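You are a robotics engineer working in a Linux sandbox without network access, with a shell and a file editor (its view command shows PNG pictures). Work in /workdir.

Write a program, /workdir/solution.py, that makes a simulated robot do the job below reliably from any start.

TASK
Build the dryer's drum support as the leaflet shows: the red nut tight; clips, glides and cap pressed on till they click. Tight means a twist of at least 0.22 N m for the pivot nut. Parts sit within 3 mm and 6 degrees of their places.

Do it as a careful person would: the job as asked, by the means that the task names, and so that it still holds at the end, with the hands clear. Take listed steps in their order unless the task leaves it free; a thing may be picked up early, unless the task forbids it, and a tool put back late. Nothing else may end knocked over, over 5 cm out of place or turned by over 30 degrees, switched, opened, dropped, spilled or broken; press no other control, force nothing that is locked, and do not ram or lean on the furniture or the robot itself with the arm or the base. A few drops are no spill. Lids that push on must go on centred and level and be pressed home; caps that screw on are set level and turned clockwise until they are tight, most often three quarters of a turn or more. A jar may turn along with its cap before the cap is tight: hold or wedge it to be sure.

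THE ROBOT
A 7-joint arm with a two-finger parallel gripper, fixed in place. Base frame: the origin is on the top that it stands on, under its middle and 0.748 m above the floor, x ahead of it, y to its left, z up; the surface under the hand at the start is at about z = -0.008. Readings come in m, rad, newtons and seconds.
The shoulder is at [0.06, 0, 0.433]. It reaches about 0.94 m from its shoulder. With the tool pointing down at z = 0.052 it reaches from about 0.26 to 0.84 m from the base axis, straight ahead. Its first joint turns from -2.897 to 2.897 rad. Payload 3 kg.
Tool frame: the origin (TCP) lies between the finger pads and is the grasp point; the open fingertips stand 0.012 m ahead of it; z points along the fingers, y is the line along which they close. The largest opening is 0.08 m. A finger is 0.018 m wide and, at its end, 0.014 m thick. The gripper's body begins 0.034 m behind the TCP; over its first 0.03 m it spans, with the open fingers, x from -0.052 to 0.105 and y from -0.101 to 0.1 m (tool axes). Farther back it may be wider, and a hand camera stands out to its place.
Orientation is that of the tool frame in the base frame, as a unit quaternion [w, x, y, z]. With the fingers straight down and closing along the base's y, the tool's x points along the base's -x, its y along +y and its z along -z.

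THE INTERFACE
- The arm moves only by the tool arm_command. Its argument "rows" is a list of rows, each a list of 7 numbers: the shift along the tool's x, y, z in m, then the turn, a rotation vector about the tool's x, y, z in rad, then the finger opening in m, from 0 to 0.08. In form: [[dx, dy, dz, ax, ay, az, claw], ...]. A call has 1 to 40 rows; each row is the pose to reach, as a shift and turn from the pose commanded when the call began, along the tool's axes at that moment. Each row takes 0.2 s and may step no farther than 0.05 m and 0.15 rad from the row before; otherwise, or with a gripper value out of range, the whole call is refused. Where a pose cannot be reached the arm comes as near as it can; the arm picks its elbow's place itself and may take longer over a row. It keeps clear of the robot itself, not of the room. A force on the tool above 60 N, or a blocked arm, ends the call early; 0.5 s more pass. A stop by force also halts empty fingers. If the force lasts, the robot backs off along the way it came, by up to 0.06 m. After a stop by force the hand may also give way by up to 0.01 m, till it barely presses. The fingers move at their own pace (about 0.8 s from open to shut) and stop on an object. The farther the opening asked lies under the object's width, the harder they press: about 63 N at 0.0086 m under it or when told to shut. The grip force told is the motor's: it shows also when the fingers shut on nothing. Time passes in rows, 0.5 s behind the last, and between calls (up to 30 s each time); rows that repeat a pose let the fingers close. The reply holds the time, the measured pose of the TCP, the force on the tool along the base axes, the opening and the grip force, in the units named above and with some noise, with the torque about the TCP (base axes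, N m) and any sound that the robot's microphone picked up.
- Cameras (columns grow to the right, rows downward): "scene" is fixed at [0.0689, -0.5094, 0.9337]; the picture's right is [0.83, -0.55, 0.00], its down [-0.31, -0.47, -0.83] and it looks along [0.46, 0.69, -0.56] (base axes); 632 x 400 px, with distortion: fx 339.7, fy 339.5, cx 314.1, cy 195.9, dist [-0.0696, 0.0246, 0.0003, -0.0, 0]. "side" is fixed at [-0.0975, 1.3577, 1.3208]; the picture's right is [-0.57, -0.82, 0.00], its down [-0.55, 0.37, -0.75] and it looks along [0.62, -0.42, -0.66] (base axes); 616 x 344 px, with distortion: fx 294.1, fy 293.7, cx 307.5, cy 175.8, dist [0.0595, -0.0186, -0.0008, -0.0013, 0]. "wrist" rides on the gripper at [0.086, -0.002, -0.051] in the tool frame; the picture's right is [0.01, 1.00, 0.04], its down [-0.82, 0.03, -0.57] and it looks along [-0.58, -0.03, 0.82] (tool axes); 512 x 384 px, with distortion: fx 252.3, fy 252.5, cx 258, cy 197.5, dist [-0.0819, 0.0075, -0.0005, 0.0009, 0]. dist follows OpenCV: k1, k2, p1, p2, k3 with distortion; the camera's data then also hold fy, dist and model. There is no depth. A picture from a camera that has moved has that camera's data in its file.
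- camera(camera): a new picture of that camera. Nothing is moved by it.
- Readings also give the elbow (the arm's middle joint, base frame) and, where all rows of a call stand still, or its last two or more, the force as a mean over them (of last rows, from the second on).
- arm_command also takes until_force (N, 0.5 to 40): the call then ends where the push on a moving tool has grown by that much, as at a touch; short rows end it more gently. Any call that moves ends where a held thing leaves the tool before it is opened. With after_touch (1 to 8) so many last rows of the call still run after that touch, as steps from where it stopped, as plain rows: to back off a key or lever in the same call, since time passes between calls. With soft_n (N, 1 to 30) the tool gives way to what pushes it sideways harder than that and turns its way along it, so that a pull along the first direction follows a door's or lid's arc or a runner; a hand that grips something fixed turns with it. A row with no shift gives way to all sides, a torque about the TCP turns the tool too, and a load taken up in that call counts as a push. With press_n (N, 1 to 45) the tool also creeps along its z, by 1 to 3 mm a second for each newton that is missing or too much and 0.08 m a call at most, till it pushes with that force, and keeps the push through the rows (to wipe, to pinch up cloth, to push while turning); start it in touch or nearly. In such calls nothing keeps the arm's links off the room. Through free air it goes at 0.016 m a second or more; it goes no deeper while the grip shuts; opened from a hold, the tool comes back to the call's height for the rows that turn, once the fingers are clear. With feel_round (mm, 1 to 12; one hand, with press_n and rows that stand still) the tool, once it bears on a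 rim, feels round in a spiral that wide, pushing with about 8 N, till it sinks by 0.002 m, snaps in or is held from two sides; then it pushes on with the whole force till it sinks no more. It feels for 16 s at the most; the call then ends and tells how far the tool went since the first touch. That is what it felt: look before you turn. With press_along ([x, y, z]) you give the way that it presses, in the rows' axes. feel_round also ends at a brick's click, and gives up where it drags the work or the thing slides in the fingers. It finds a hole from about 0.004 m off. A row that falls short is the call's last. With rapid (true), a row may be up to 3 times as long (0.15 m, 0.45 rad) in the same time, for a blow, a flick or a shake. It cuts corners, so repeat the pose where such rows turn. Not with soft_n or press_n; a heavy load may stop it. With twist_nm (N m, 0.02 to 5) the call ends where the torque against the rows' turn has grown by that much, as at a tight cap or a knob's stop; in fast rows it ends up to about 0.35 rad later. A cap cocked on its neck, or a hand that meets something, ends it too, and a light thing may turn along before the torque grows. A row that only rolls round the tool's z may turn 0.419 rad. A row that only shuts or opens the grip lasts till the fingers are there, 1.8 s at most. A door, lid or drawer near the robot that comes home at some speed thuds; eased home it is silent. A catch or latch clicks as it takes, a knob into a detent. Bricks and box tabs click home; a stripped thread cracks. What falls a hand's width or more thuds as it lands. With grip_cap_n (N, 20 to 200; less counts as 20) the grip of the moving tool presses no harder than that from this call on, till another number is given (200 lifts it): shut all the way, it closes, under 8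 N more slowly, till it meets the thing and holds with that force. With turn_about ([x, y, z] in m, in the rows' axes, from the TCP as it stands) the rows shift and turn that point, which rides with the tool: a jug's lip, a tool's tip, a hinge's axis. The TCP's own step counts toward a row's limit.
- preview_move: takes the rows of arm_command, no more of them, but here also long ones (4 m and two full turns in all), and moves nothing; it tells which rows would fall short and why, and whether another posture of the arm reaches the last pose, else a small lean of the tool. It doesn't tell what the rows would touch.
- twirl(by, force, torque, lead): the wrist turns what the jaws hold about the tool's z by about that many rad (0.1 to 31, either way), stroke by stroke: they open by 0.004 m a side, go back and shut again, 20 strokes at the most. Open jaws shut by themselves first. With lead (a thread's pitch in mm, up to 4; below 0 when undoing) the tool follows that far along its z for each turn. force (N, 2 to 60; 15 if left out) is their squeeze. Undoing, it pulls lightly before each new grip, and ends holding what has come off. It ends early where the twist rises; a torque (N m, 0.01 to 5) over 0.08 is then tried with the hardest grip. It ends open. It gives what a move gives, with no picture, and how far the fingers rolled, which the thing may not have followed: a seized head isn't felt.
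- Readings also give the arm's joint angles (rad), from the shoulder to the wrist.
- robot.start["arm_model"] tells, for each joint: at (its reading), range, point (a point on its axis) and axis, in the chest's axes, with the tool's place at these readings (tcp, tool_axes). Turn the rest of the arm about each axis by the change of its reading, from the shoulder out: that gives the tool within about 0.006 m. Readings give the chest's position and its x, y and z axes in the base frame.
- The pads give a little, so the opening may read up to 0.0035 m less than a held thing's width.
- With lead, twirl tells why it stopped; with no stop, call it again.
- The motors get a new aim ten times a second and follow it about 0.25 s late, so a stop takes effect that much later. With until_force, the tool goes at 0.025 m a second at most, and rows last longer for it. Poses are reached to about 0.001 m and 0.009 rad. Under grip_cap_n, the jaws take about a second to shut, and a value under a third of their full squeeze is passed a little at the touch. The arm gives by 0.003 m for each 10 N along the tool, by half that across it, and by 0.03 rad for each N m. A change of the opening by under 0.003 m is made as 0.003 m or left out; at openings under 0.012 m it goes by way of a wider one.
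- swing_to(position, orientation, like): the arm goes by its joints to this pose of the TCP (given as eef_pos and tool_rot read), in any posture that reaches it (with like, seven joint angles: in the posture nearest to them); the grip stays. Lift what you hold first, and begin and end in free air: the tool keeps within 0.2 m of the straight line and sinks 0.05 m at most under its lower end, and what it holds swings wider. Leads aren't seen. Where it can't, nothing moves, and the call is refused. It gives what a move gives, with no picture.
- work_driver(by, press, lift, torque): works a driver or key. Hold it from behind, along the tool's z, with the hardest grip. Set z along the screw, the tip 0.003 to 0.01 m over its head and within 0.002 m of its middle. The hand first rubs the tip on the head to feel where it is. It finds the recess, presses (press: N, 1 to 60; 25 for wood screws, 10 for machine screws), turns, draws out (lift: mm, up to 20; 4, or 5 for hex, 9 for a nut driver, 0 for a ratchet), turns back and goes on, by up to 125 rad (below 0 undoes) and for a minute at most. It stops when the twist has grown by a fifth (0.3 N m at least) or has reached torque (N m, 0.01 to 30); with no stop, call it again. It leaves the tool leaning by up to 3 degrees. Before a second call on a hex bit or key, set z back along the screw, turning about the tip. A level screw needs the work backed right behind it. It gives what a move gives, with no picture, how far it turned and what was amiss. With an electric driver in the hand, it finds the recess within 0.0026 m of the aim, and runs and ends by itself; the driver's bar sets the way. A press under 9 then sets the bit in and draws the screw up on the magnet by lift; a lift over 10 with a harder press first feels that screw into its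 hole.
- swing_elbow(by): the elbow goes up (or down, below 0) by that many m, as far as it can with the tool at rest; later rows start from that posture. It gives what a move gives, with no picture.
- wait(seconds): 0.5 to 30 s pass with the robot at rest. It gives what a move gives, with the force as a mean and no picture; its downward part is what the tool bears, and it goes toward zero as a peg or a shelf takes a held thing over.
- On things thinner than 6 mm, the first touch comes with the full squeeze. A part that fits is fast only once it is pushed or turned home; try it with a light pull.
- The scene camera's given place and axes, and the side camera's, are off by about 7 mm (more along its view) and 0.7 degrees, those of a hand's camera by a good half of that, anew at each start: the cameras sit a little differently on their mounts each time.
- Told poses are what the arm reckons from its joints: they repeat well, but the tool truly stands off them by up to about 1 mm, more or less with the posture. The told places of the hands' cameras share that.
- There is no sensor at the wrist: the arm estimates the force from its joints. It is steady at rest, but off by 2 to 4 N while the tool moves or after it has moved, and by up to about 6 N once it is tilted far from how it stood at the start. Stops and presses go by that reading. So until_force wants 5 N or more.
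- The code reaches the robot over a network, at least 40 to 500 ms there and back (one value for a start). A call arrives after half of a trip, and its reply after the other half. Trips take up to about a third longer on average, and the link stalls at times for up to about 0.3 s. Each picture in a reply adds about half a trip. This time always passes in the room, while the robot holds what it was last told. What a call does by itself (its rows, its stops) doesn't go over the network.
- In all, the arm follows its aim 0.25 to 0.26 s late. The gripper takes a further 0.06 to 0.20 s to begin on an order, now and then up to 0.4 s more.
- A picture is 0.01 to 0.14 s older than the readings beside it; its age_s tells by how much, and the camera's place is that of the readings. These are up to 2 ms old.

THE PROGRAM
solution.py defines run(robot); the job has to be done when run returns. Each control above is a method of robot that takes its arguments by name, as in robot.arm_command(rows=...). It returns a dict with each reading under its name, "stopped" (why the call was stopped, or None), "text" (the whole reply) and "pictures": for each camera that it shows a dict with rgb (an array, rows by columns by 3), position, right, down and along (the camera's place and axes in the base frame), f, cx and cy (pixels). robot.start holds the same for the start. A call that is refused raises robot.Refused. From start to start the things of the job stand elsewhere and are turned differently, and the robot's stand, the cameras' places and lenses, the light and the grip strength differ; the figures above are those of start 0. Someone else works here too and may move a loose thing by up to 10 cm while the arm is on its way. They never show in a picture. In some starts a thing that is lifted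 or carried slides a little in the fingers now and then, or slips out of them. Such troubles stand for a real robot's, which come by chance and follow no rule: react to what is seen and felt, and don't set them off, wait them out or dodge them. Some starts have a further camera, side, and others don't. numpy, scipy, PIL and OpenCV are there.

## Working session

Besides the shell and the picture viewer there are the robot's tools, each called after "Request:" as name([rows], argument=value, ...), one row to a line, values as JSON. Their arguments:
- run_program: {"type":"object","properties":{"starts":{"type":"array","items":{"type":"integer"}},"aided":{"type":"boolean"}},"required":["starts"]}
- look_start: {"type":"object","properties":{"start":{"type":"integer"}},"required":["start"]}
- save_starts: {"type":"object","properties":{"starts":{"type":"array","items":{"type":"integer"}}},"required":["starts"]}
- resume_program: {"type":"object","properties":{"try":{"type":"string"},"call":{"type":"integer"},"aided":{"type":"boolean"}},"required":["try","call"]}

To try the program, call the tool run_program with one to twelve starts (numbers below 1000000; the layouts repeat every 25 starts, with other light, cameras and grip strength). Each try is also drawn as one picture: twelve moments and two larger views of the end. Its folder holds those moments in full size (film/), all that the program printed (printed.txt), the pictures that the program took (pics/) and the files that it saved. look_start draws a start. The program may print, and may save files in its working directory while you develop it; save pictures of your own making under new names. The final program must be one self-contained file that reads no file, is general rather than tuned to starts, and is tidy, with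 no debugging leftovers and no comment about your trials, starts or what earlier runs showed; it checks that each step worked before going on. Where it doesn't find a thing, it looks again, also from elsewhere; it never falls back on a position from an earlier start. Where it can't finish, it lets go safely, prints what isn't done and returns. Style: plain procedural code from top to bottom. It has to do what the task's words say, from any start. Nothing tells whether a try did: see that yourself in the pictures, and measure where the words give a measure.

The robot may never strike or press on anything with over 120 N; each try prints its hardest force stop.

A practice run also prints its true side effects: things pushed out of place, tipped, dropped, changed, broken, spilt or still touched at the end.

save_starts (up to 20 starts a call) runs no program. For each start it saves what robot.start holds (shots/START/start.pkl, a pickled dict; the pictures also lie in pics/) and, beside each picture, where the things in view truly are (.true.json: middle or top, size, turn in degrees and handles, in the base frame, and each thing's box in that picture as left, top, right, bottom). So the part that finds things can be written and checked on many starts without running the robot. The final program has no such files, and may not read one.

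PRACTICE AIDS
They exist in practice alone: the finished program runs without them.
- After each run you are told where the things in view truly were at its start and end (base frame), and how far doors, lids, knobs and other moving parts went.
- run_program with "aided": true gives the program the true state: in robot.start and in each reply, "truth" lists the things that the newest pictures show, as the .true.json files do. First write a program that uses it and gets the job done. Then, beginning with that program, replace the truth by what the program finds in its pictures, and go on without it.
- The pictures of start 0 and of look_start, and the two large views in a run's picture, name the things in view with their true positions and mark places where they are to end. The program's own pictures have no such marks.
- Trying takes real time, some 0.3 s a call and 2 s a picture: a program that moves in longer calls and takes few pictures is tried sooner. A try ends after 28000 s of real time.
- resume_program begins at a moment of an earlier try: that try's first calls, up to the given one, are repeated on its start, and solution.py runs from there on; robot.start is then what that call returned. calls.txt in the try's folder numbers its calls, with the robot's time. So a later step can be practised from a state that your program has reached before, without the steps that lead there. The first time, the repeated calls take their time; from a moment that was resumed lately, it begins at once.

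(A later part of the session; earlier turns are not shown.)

View /workdir/v/a.png

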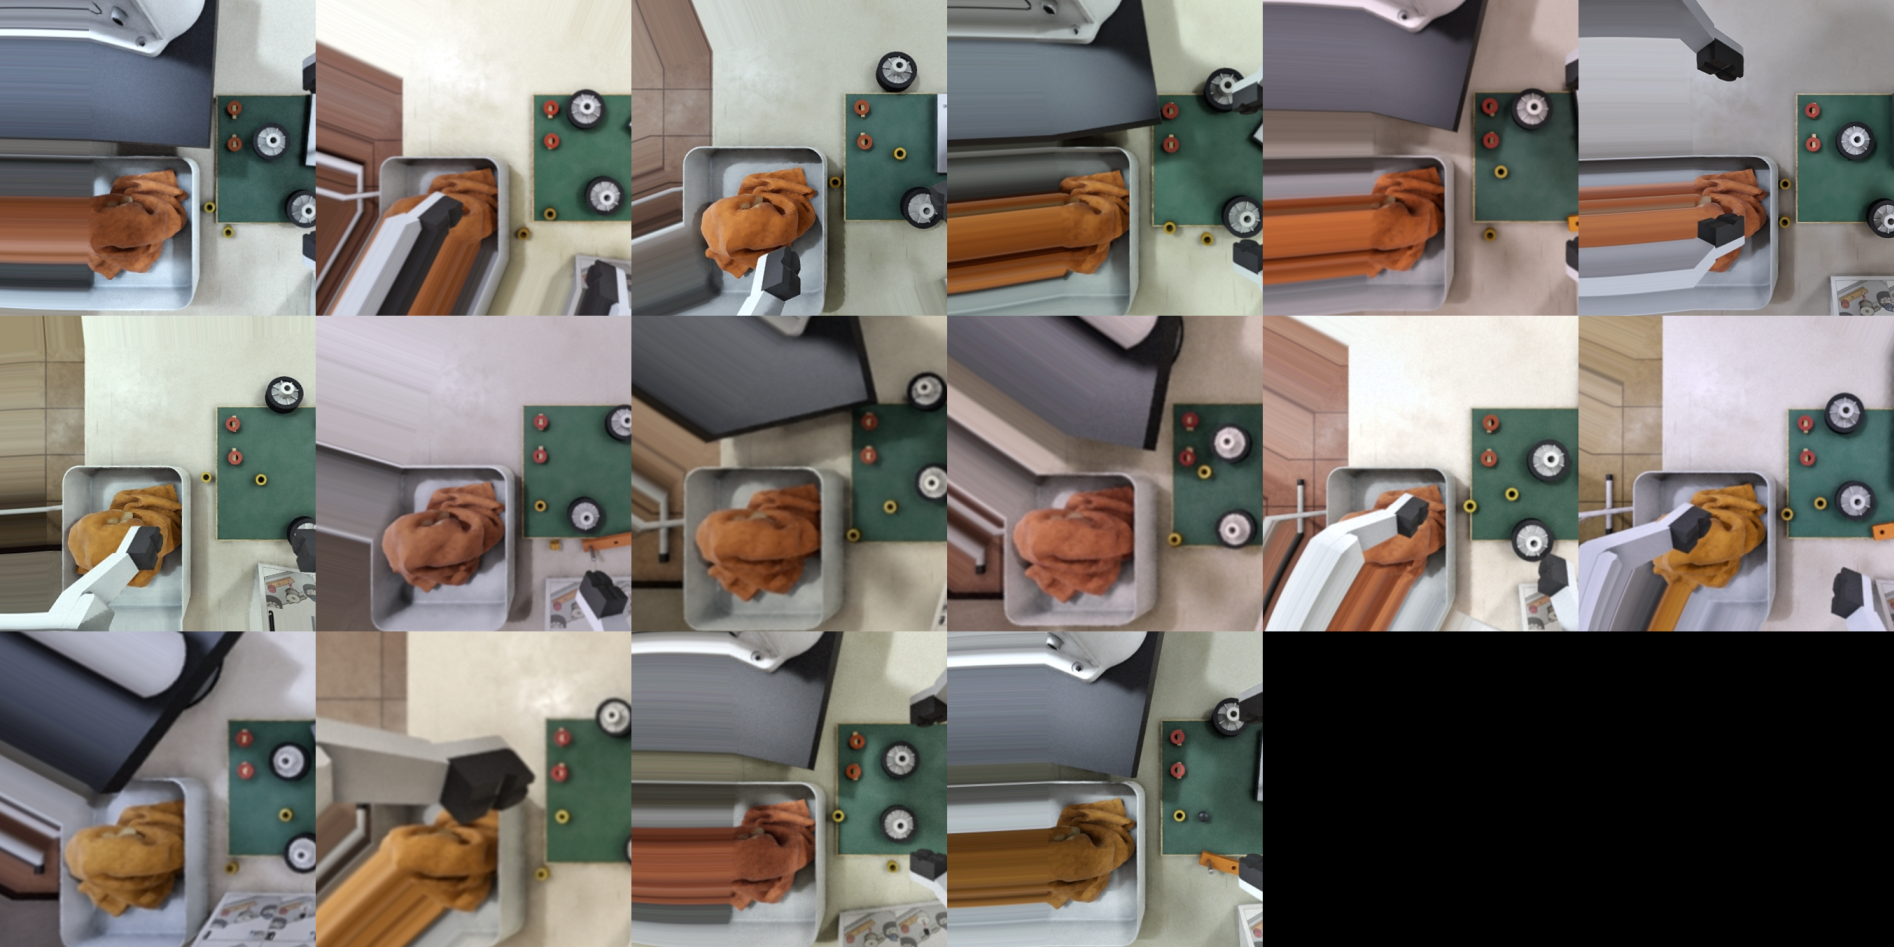

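View /workdir/v/b.png

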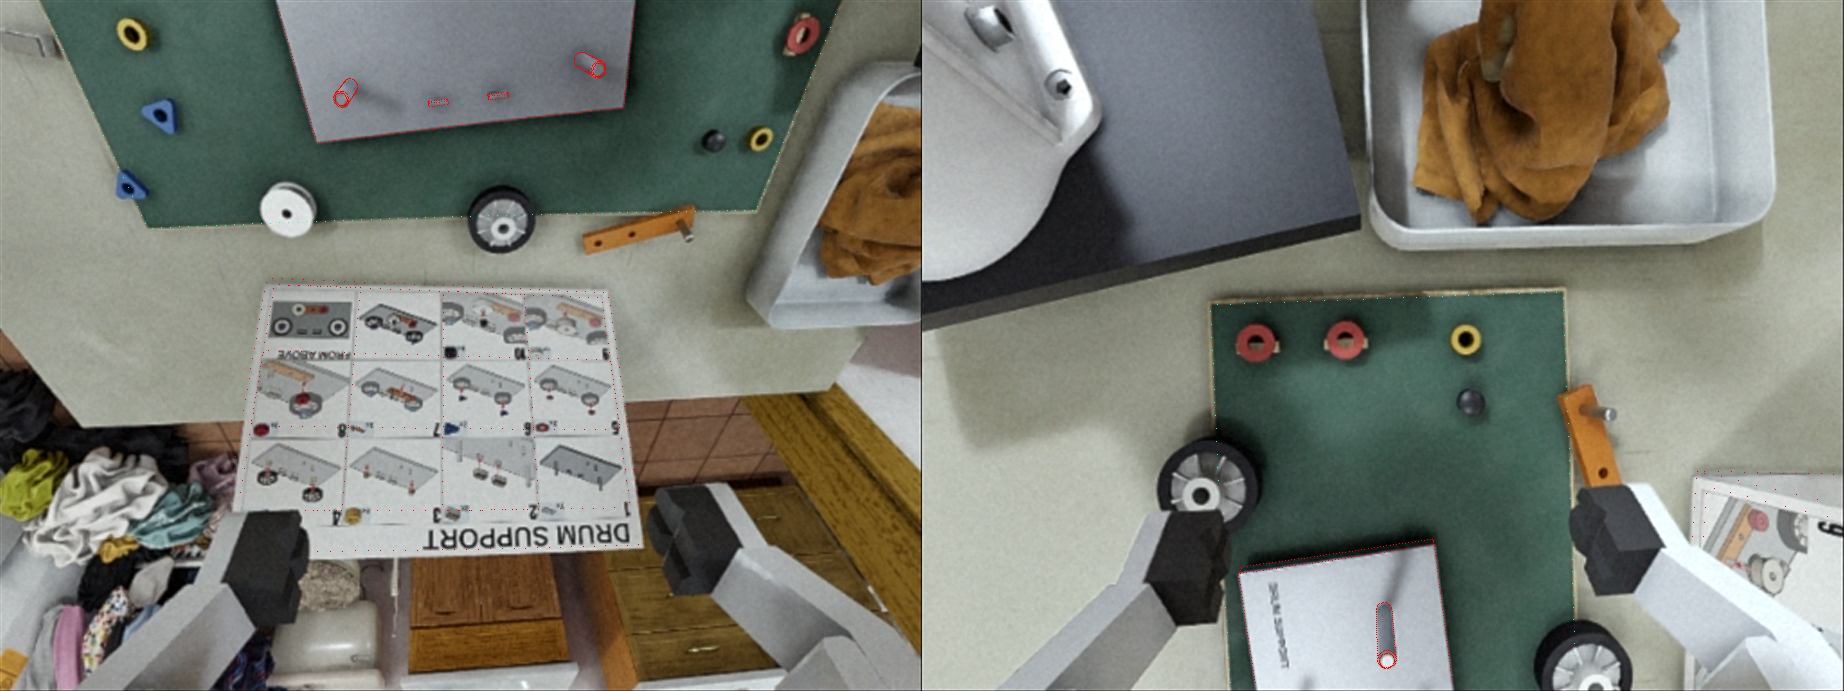

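```bash
cd /workdir && ls -la . src dev && wc -l src/*.py
```

```text
.:
total 180
drwxr-xr-x  9 agent agent  4096 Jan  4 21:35 .
drwxr-xr-x 22 root  root   4096 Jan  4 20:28 ..
-rw-r--r--  1 agent agent   266 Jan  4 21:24 build.py
-rw-r--r--  1 agent agent  1973 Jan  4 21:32 c0.py
-rw-r--r--  1 agent agent 17985 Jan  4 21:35 cal.pkl
drwxr-xr-x  2 agent agent  4096 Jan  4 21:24 dev
-rw-r--r--  1 agent agent   521 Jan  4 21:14 kin.py
-rw-r--r--  1 agent agent  1867 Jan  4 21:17 leaf.py
-rw-r--r--  1 agent agent 38238 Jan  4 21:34 lib.py
-rw-r--r--  1 agent agent  1802 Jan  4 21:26 m0.py
-rw-r--r--  1 agent agent  1994 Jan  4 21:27 m1.py
drwxr-xr-x  2 agent agent  4096 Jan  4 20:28 pics
drwxr-xr-x 20 agent agent  4096 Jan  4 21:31 runs
-rw-r--r--  1 agent agent  1961 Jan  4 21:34 s0.py
drwxr-xr-x 30 agent agent  4096 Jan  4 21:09 shots
-rw-r--r--  1 agent agent 38238 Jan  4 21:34 solution.py
drwxr-xr-x  2 agent agent  4096 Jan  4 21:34 src
drwxr-xr-x  3 agent agent  4096 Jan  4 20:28 start0
-rw-r--r--  1 agent agent  1246 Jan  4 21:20 t1.py
-rw-r--r--  1 agent agent   977 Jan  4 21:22 t2.py
-rw-r--r--  1 agent agent  2438 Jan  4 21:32 tl.py
drwxr-xr-x  2 agent agent  4096 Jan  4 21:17 v

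dev:
total 12
drwxr-xr-x 2 agent agent 4096 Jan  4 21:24 .
drwxr-xr-x 9 agent agent 4096 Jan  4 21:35 ..
-rw-r--r-- 1 agent agent 2080 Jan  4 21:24 survey0.py

src:
total 56
drwxr-xr-x 2 agent agent  4096 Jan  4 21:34 .
drwxr-xr-x 9 agent agent  4096 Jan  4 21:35 ..
-rw-r--r-- 1 agent agent  3445 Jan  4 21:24 00_head.py
-rw-r--r-- 1 agent agent 10706 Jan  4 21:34 10_arm.py
-rw-r--r-- 1 agent agent  4263 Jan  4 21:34 20_camera.py
-rw-r--r-- 1 agent agent  2856 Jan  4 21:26 30_shapes.py
-rw-r--r-- 1 agent agent  3067 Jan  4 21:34 31_models.py
-rw-r--r-- 1 agent agent  6854 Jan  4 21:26 40_fit.py
-rw-r--r-- 1 agent agent  7035 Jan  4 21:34 50_find.py
  103 src/00_head.py
  219 src/10_arm.py
   92 src/20_camera.py
   58 src/30_shapes.py
   41 src/31_models.py
  125 src/40_fit.py
  134 src/50_find.py
  772 total
```

```bash
cd /workdir && cat src/00_head.py src/10_arm.py src/20_camera.py
```

```text
"""Builds the dryer's drum support.

The wrist camera surveys the table and fits edge models of the board, the
bracket, the leaflet, the basket and the loose parts. The parts are then put on
in the leaflet's order; each is looked at closely before it is taken, in the
fingers, and in its place. Lengths are in m, angles in rad, poses are 4 x 4.
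"""
from itertools import product
from types import SimpleNamespace as Record

import cv2
import numpy as np
from scipy.spatial import ConvexHull
from scipy.spatial.transform import Rotation

MM = 0.001
X, Y, Z = np.eye(3)
inv = np.linalg.inv
norm = np.linalg.norm


class Setback(Exception):
    """A step did not work; the text says what was seen or felt."""


# ---------------------------------------------------------------- geometry

def turned(vector):
    """The pose that turns by a rotation vector."""
    pose = np.eye(4)
    pose[:3, :3] = cv2.Rodrigues(np.asarray(vector, float))[0]
    return pose


def shifted(vector):
    pose = np.eye(4)
    pose[:3, 3] = vector
    return pose


def placed(pose, position):
    """The same orientation at another position."""
    pose = pose.copy()
    pose[:3, 3] = position
    return pose


def carry(pose, points):
    """Points of a frame, as seen from outside it."""
    return np.asarray(points, float) @ pose[:3, :3].T + pose[:3, 3]


def turn_of(pose):
    return Rotation.from_matrix(pose[..., :3, :3]).as_rotvec()


def unit(vectors):
    return vectors / np.maximum(norm(vectors, axis=-1, keepdims=True), 1e-12)


def angle_between(a, b):
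    return float(np.arccos(np.clip(unit(a) @ unit(b), -1, 1)))


def heading(vector):
    return float(np.arctan2(vector[1], vector[0]))


def pointing_down(yaw, lean=0.0):
    """A tool orientation with the camera's side toward yaw; a lean over 0 raises the camera."""
    return turned(Z * yaw) @ turned(X * np.pi) @ turned(Y * lean)


def box_points(low, high, spacing):
    """Points on the faces of a box."""
    axes = [np.linspace(a, b, int(np.ceil((b - a) / spacing)) + 1) for a, b in zip(low, high)]
    points = np.array(list(product(*axes)))
    return points[(np.isclose(points, low) | np.isclose(points, high)).any(axis=1)]


def block(pose, low, high, rounding=0.0):
    """An obstacle: a box in a frame, with its upright edges rounded."""
    low, high = np.asarray(low, float), np.asarray(high, float)
    return Record(pose=pose @ shifted((low + high) / 2), half=(high - low) / 2, rounding=rounding)


def distance_to(obstacle, points):
    local = np.abs((points - obstacle.pose[:3, 3]) @ obstacle.pose[:3, :3]) - obstacle.half
    x, y, z = local[..., 0] + obstacle.rounding, local[..., 1] + obstacle.rounding, local[..., 2]
    side = np.hypot(np.maximum(x, 0), np.maximum(y, 0)) + np.minimum(np.maximum(x, y), 0) - obstacle.rounding
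    return np.hypot(np.maximum(side, 0), np.maximum(z, 0)) + np.minimum(np.maximum(side, z), 0)


def clearance(obstacles, points, radii=0.0, enough=0.04):
    """For each set of points (or balls) the least distance to an obstacle, up to `enough`."""
    least = np.full(len(points), enough)
    middles = points.mean(axis=1)
    spans = (norm(points - middles[:, None], axis=2) + radii).max(axis=1)
    for obstacle in obstacles:
        near = distance_to(obstacle, middles) - spans < least
        if near.any():
            least[near] = np.minimum(least[near], (distance_to(obstacle, points[near]) - radii).min(axis=1))
    return least
# ---------------------------------------------------------------- the arm

OPEN = 0.08


def read_arm(start):
    model, chest = start["arm_model"], np.array(start["chest position"])
    tool = shifted(chest + model["tcp"])
    tool[:3, :3] = Rotation.from_matrix(np.array(model["tool_axes"]).T).as_matrix()
    low, high = np.array(model["range"]).T
    return Record(at=np.array(model["at"]), points=chest + model["point"], axes=unit(np.array(model["axis"])),
                  tool=tool, low=low + 0.02, high=high - 0.02, shoulder=chest + model["point"][0])


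def forward(arm, joints):
    """Tool poses, joint points and joint axes for rows of joint angles."""
    frame = np.tile(np.eye(4), (len(joints), 1, 1))
    points, axes = [], []
    for angle, point, axis in zip((joints - arm.at).T, arm.points, arm.axes):
        points.append(frame[:, :3, :3] @ point + frame[:, :3, 3])
        axes.append(frame[:, :3, :3] @ axis)
        step = np.tile(np.eye(4), (len(joints), 1, 1))
        step[:, :3, :3] = Rotation.from_rotvec(angle[:, None] * axis).as_matrix()
        step[:, :3, 3] = point - step[:, :3, :3] @ point
        frame = frame @ step
    return frame @ arm.tool, np.stack(points, axis=1), np.stack(axes, axis=1)


def solve_joints(arm, poses, seeds, rounds=40):
    """Joint angles near the seeds for the tool poses, and which of them reach."""
    joints = np.clip(seeds, arm.low, arm.high)
    todo = np.arange(len(joints))
    for _ in range(rounds):
        tools, points, axes = forward(arm, joints[todo])
        error = np.hstack([poses[todo, :3, 3] - tools[:, :3, 3],
                           0.3 * turn_of(poses[todo, :3, :3] @ tools[:, :3, :3].transpose(0, 2, 1))])
        columns = np.concatenate([np.cross(axes, tools[:, None, :3, 3] - points), 0.3 * axes], axis=2)
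        off = norm(error, axis=1) > 0.2 * MM
        todo, error, columns = todo[off], error[off], columns[off]
        if not len(todo):
            break
        damping = (1e-5 + 0.03 * norm(error, axis=1))[:, None, None] * np.eye(6)
        for _ in range(2):
            step = (columns @ np.linalg.solve(columns.transpose(0, 2, 1) @ columns + damping, error[..., None]))[..., 0]
            columns[(joints[todo] <= arm.low) & (step < 0) | (joints[todo] >= arm.high) & (step > 0)] = 0
        step /= np.maximum(1, np.abs(step).max(axis=1, keepdims=True) / 0.4)
        joints[todo] = np.clip(joints[todo] + step, arm.low, arm.high)
    return joints, ~np.isin(np.arange(len(joints)), todo)


def postures(arm, poses):
    """Postures that reach the poses, with the forearm rolled in several ways: (index of the pose, joints)."""
    seeds = []
    for pose, roll in product(poses, (0.0, 1.2, -1.2, 2.4, -2.4)):
        out = pose[:3, 3] - 0.2 * pose[:3, 2] - arm.shoulder
        far = np.clip((norm(out[:2]) - 0.3) / 0.45, 0, 1)
        middle = (arm.low[6] + arm.high[6]) / 2
        last = (heading(out) - heading(pose[:3, 1]) + np.pi / 2 - roll - middle + np.pi) % (2 * np.pi) - np.pi + middle
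        seeds.append([heading(out), 0.2 + 0.7 * far, 0, 2.7 - 1.2 * far, roll, 0.4 * np.cos(roll), last])
    index = np.repeat(np.arange(len(poses)), len(seeds) // len(poses))
    joints, reached = solve_joints(arm, poses[index], np.array(seeds))
    return index[reached], joints[reached]


def strain(arm, joints):
    """How awkward postures are: near a joint's end, stretched out or twisted."""
    room = np.minimum(joints - arm.low, arm.high - joints)
    return ((np.maximum(0, 1 - room / 0.2) ** 2).sum(axis=1) + 2 * np.maximum(0, 0.95 - joints[:, 3])
            + 0.1 * np.abs(joints[:, 4]) + 0.2 * np.abs(joints[:, 2]))


def hand_points(mount):
    """Points on the gripper's body, the box on its back and the camera."""
    body = box_points((-0.032, -0.103, -0.105), (0.032, 0.103, -0.034), 0.013)
    body[:, 0] *= np.interp(body[:, 2], (-0.09, -0.034), (1, 0.66))
    back = box_points((-0.053, -0.017, -0.085), (-0.025, 0.017, -0.036), 0.012)
    camera = carry(mount, box_points((-0.016, -0.016, -0.031), (0.016, 0.016, 0.001), 0.011))
    stalk = np.linspace((0.03, 0, -0.08), mount[:3, 3], 7)
    return np.vstack([body, back, camera, stalk])


FINGER_POINTS = np.vstack([box_points((-0.009, 0, -0.006), (0.009, 0.014, 0.012), 0.005),
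                           box_points((-0.010, 0.012, -0.034), (0.010, 0.026, -0.02), 0.01)])


def finger_points(gap):
    finger = FINGER_POINTS + Y * gap / 2
    return np.vstack([finger, finger * (1, -1, 1)])


def swept(poses, points):
    return points @ poses[:, :3, :3].transpose(0, 2, 1) + poses[:, None, :3, 3]


def link_clearance(job, obstacles, joints):
    """Clearance of the forearm and wrist, taken as balls."""
    tools, points, axes = forward(job.arm, joints)
    wrist, forearm, across = points[:, 4], axes[:, 4], axes[:, 5]
    balls = [(wrist - back * forearm + out * across, radius) for back, out, radius in (
        (0, 0, 0.06), (0, 0.075, 0.058), (0.09, 0.07, 0.045), (0.18, 0.02, 0.07), (0.28, 0, 0.07), (0.38, 0, 0.09))]
    balls += [(tools[:, :3, 3] - back * tools[:, :3, 2], 0.055) for back in (0.13, 0.19, 0.25)]
    return clearance(obstacles, np.stack([ball[0] for ball in balls], axis=1), np.array([ball[1] for ball in balls]))


def tool_clearance(job, obstacles, tools):
    """Clearance of the hand with its fingers as they stand and with what it holds."""
    tips = finger_points(job.gap)
    if job.held:
        tips = np.vstack([tips, carry(job.in_hand, job.held.shape.points[::5] * job.held.size)])
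    return np.minimum(clearance(obstacles, swept(tools, job.hand)), clearance(obstacles, swept(tools, tips)))


def arm_clearance(job, obstacles, joints):
    return np.minimum(tool_clearance(job, obstacles, forward(job.arm, joints)[0]),
                      link_clearance(job, obstacles, joints))


def obstacles_of(job, without=()):
    """The table and all that is known to stand on it, but for what is in the hand."""
    obstacles = [block(np.eye(4), (-2, -2, -1), (2, 2, job.table))]
    for thing in job.things:
        if thing is not job.held and not any(thing is other for other in without):
            obstacles += [block(thing.pose @ frame, low * thing.size, high * thing.size, rounding * thing.size[0])
                          for frame, low, high, rounding in thing.shape.blocks]
    return obstacles


def note(job, reply):
    """Keeps the readings of a reply."""
    w, x, y, z = reply["tool_rot"]
    job.tool = shifted(reply["eef_pos"])
    job.tool[:3, :3] = Rotation.from_quat([x, y, z, w]).as_matrix()
    job.joints = np.array(reply["joint angles"])
    job.gap = reply["finger_gap"]
    job.force = np.array(reply["wrist_force"])
    return reply


def move(job, *goals, step=0.02, grip=None, rest=0, **options):
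    """Takes the tool along straight lines through the goals, by `step` a row, then rests for some rows."""
    if grip is not None:
        job.grip = float(np.clip(grip, 0, OPEN))
    rows, last = [], np.zeros(6)
    for goal in goals:
        change = inv(job.tool) @ goal
        row = np.concatenate([change[:3, 3], turn_of(change)])
        count = int(max(norm((row - last)[:3]) / step, norm((row - last)[3:]) / 0.1)) + 1
        rows += list(np.linspace(last, row, count + 1)[1:])
        last = row
    rows = [row.tolist() + [job.grip] for row in rows + [last] * rest]
    return note(job, job.robot.arm_command(rows=rows, **options))


def way_is_free(job, obstacles, way):
    """Whether swings through these postures keep clear; close to its ends a way may be as tight as they are."""
    legs = [np.linspace(a, b, int(np.abs(b - a).max() / 0.03) + 6) for a, b in zip(way, way[1:])]
    tracks = [forward(job.arm, leg)[0][:, :3, 3] for leg in legs]
    for track in tracks:
        if (track[:, 2].min() < min(track[0, 2], track[-1, 2]) - 0.035
                or norm(track - np.linspace(track[0], track[-1], len(track)), axis=1).max() > 0.16):
            return False
    free = arm_clearance(job, obstacles, np.vstack(legs))
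    gone = np.concatenate([[0], np.cumsum(norm(np.diff(np.vstack(tracks), axis=0), axis=1))])
    wanted = np.minimum(min(free[0] - MM, 0.008) + 0.12 * gone, min(free[-1] - MM, 0.008) + 0.12 * (gone[-1] - gone))
    return bool((free >= np.minimum(wanted, 0.018)).all())


def raised(job, joints, height):
    """A like posture with the tool higher and nearer to the middle of the arm's reach."""
    tool = forward(job.arm, joints[None])[0][0]
    out = (tool[:3, 3] - job.arm.shoulder) * (1, 1, 0)
    shift = Z * height + unit(out) * np.clip(np.clip(norm(out), 0.35, 0.7) - norm(out), -height, height) / 2
    return solve_joints(job.arm, (shifted(shift) @ tool)[None], joints[None])[0][0]


def ways(job, goal):
    """Ways to a posture, the plain ones first."""
    start = job.joints
    yield [start, goal]
    for height in (0.05, 0.1, 0.18, 0.3):
        for share in (0.5, 0.0, 1.0):
            yield [start, raised(job, start + share * (goal - start), height), goal]
        first, last = raised(job, start, height), raised(job, goal, height)
        yield [start, first, last, goal]
        yield [start, first, raised(job, (first + last) / 2, height), last, goal]


def swing(job, joints, tool):
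    """Swings to a posture on a free way; tells whether it got there."""
    obstacles = obstacles_of(job)
    way = next((way for way in ways(job, joints) if way_is_free(job, obstacles, way)), None)
    if way is None:
        return False
    poses = list(forward(job.arm, np.array(way))[0][1:-1]) + [tool]
    for like, pose in zip(way[1:], poses):
        x, y, z, w = Rotation.from_matrix(pose[:3, :3]).as_quat().tolist()
        try:
            reply = job.robot.swing_to(position=pose[:3, 3].tolist(), orientation=[w, x, y, z], like=like.tolist())
        except job.robot.Refused:
            return False
        if note(job, reply)["stopped"]:
            raise Setback(f"a swing was stopped: {reply['stopped']}")
    return True


def go_to_best(job, tools, costs, margin=0.015):
    """Swings to the best of these tool poses that is free and in reach; tells whether there was one."""
    tools, costs, obstacles = np.array(tools), np.array(costs), obstacles_of(job)
    free = tool_clearance(job, obstacles, tools) > margin
    if not free.any():
        return False
    tools, costs = tools[free], costs[free]
    index, joints = postures(job.arm, tools)
    if not len(index):
        return False
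    costs = costs[index] + strain(job.arm, joints) + 0.1 * np.abs(joints - job.joints).max(axis=1)
    free = link_clearance(job, obstacles, joints) > margin
    order = [k for k in np.argsort(costs) if free[k]]
    return any(swing(job, joints[k], tools[index[k]]) for k in order[:24:3])
# ---------------------------------------------------------------- pictures

def told_pose(picture):
    pose = shifted(picture["position"])
    axes = np.column_stack([picture["right"], picture["down"], picture["along"]])
    pose[:3, :3] = Rotation.from_matrix(axes).as_matrix()
    return pose


def make_view(job, picture, on_wrist):
    """A picture with its lens and, for the wrist camera, the tool's pose and the opening."""
    lens = np.array([[picture["f"], 0, picture["cx"]], [0, picture.get("fy", picture["f"]), picture["cy"]], [0, 0, 1]])
    told = told_pose(picture)
    return Record(rgb=np.asarray(picture["rgb"]), lens=lens, dist=np.array(picture.get("dist", np.zeros(5)), float),
                  told=told, tool=told @ inv(job.told_mount) if on_wrist else None, gap=job.gap, maps={})


def camera_pose(job, view):
    return view.told if view.tool is None else view.tool @ job.mount


def take_view(job):
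    return make_view(job, job.robot.camera(camera="wrist")["pictures"]["wrist"], True)


def to_pixels(view, points):
    """Pixels of points given in the camera's frame; those far outside its field stay outside."""
    depth = np.maximum(points[..., 2], 1e-4)
    x, y = np.clip(points[..., 0] / depth, -9, 9), np.clip(points[..., 1] / depth, -9, 9)
    k1, k2, p1, p2, k3 = view.dist
    r = np.minimum(x * x + y * y, 3.0)
    gain = 1 + r * (k1 + r * (k2 + r * k3))
    bent = np.stack([x * gain + 2 * p1 * x * y + p2 * (r + 2 * x * x),
                     y * gain + 2 * p2 * x * y + p1 * (r + 2 * y * y)], axis=-1)
    return bent * view.lens.diagonal()[:2] + view.lens[:2, 2]


def project(job, view, points):
    return to_pixels(view, carry(inv(camera_pose(job, view)), points))


def inside(view, pixels, border=3):
    return ((pixels >= border) & (pixels <= np.array(view.rgb.shape[1::-1]) - 1 - border)).all(axis=-1)


def sample(image, pixels):
    """The image's values at a table of pixels."""
    return cv2.remap(image, pixels.astype(np.float32), None, cv2.INTER_LINEAR, borderMode=cv2.BORDER_REPLICATE)


def open_field(job, view):
    """1 where the picture is not covered by the fingers, else 0."""
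    if "field" not in view.maps:
        field = np.ones(view.rgb.shape[:2], np.uint8)
        if view.tool is not None:
            for finger in np.split(finger_points(view.gap), 2):
                for piece in (finger[finger[:, 2] > -0.007], finger[finger[:, 2] < -0.005]):
                    pixels = to_pixels(view, carry(inv(job.mount), piece))
                    cv2.fillConvexPoly(field, cv2.convexHull(np.rint(pixels).astype(np.int32)), 0)
        view.maps["field"] = cv2.erode(field, np.ones((3, 3), np.uint8))
    return view.maps["field"]


def plan_view(job, view, image, points):
    """The image's values at a grid of points in the room, and which of them it shows."""
    pixels = project(job, view, points)
    return sample(image, pixels), inside(view, pixels) & (sample(open_field(job, view), pixels) > 0)


def flat_grid(frame, half_x, half_y, spacing):
    x, y = np.meshgrid(np.arange(-half_x, half_x, spacing), np.arange(-half_y, half_y, spacing))
    return carry(frame, np.stack([x, y, 0 * x], axis=-1))


def look_at(job, point, distance, slant=0.0, side=None, firmly=1.0):
    """A picture of a point from about this distance, this slant from the vertical and this side, or None."""
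    upright = np.arcsin(-job.mount[0, 2])
    tools, costs = [], []
    for yaw, more, farther in product(np.arange(-8, 8) * np.pi / 8, (0, -0.25, 0.25, 0.5), (1, 1.35)):
        tool = pointing_down(yaw + (side or 0.0), upright - slant - more)
        tools.append(placed(tool, point - carry(tool @ job.mount, Z * distance * farther)))
        costs.append(2 * abs(more) + 2 * (farther - 1) + (0 if side is None else firmly * abs(yaw)))
    return take_view(job) if go_to_best(job, tools, costs) else None


def new_job(robot):
    arm = read_arm(robot.start)
    mount = inv(arm.tool) @ told_pose(robot.start["pictures"]["wrist"])
    job = Record(robot=robot, arm=arm, told_mount=mount, mount=mount, hand=hand_points(mount), grip=OPEN,
                 table=0.0, things=[new_thing("stand", np.eye(4))], held=None, in_hand=None, white=np.ones(3), scale=1.0)
    note(job, robot.start)
    return job
```

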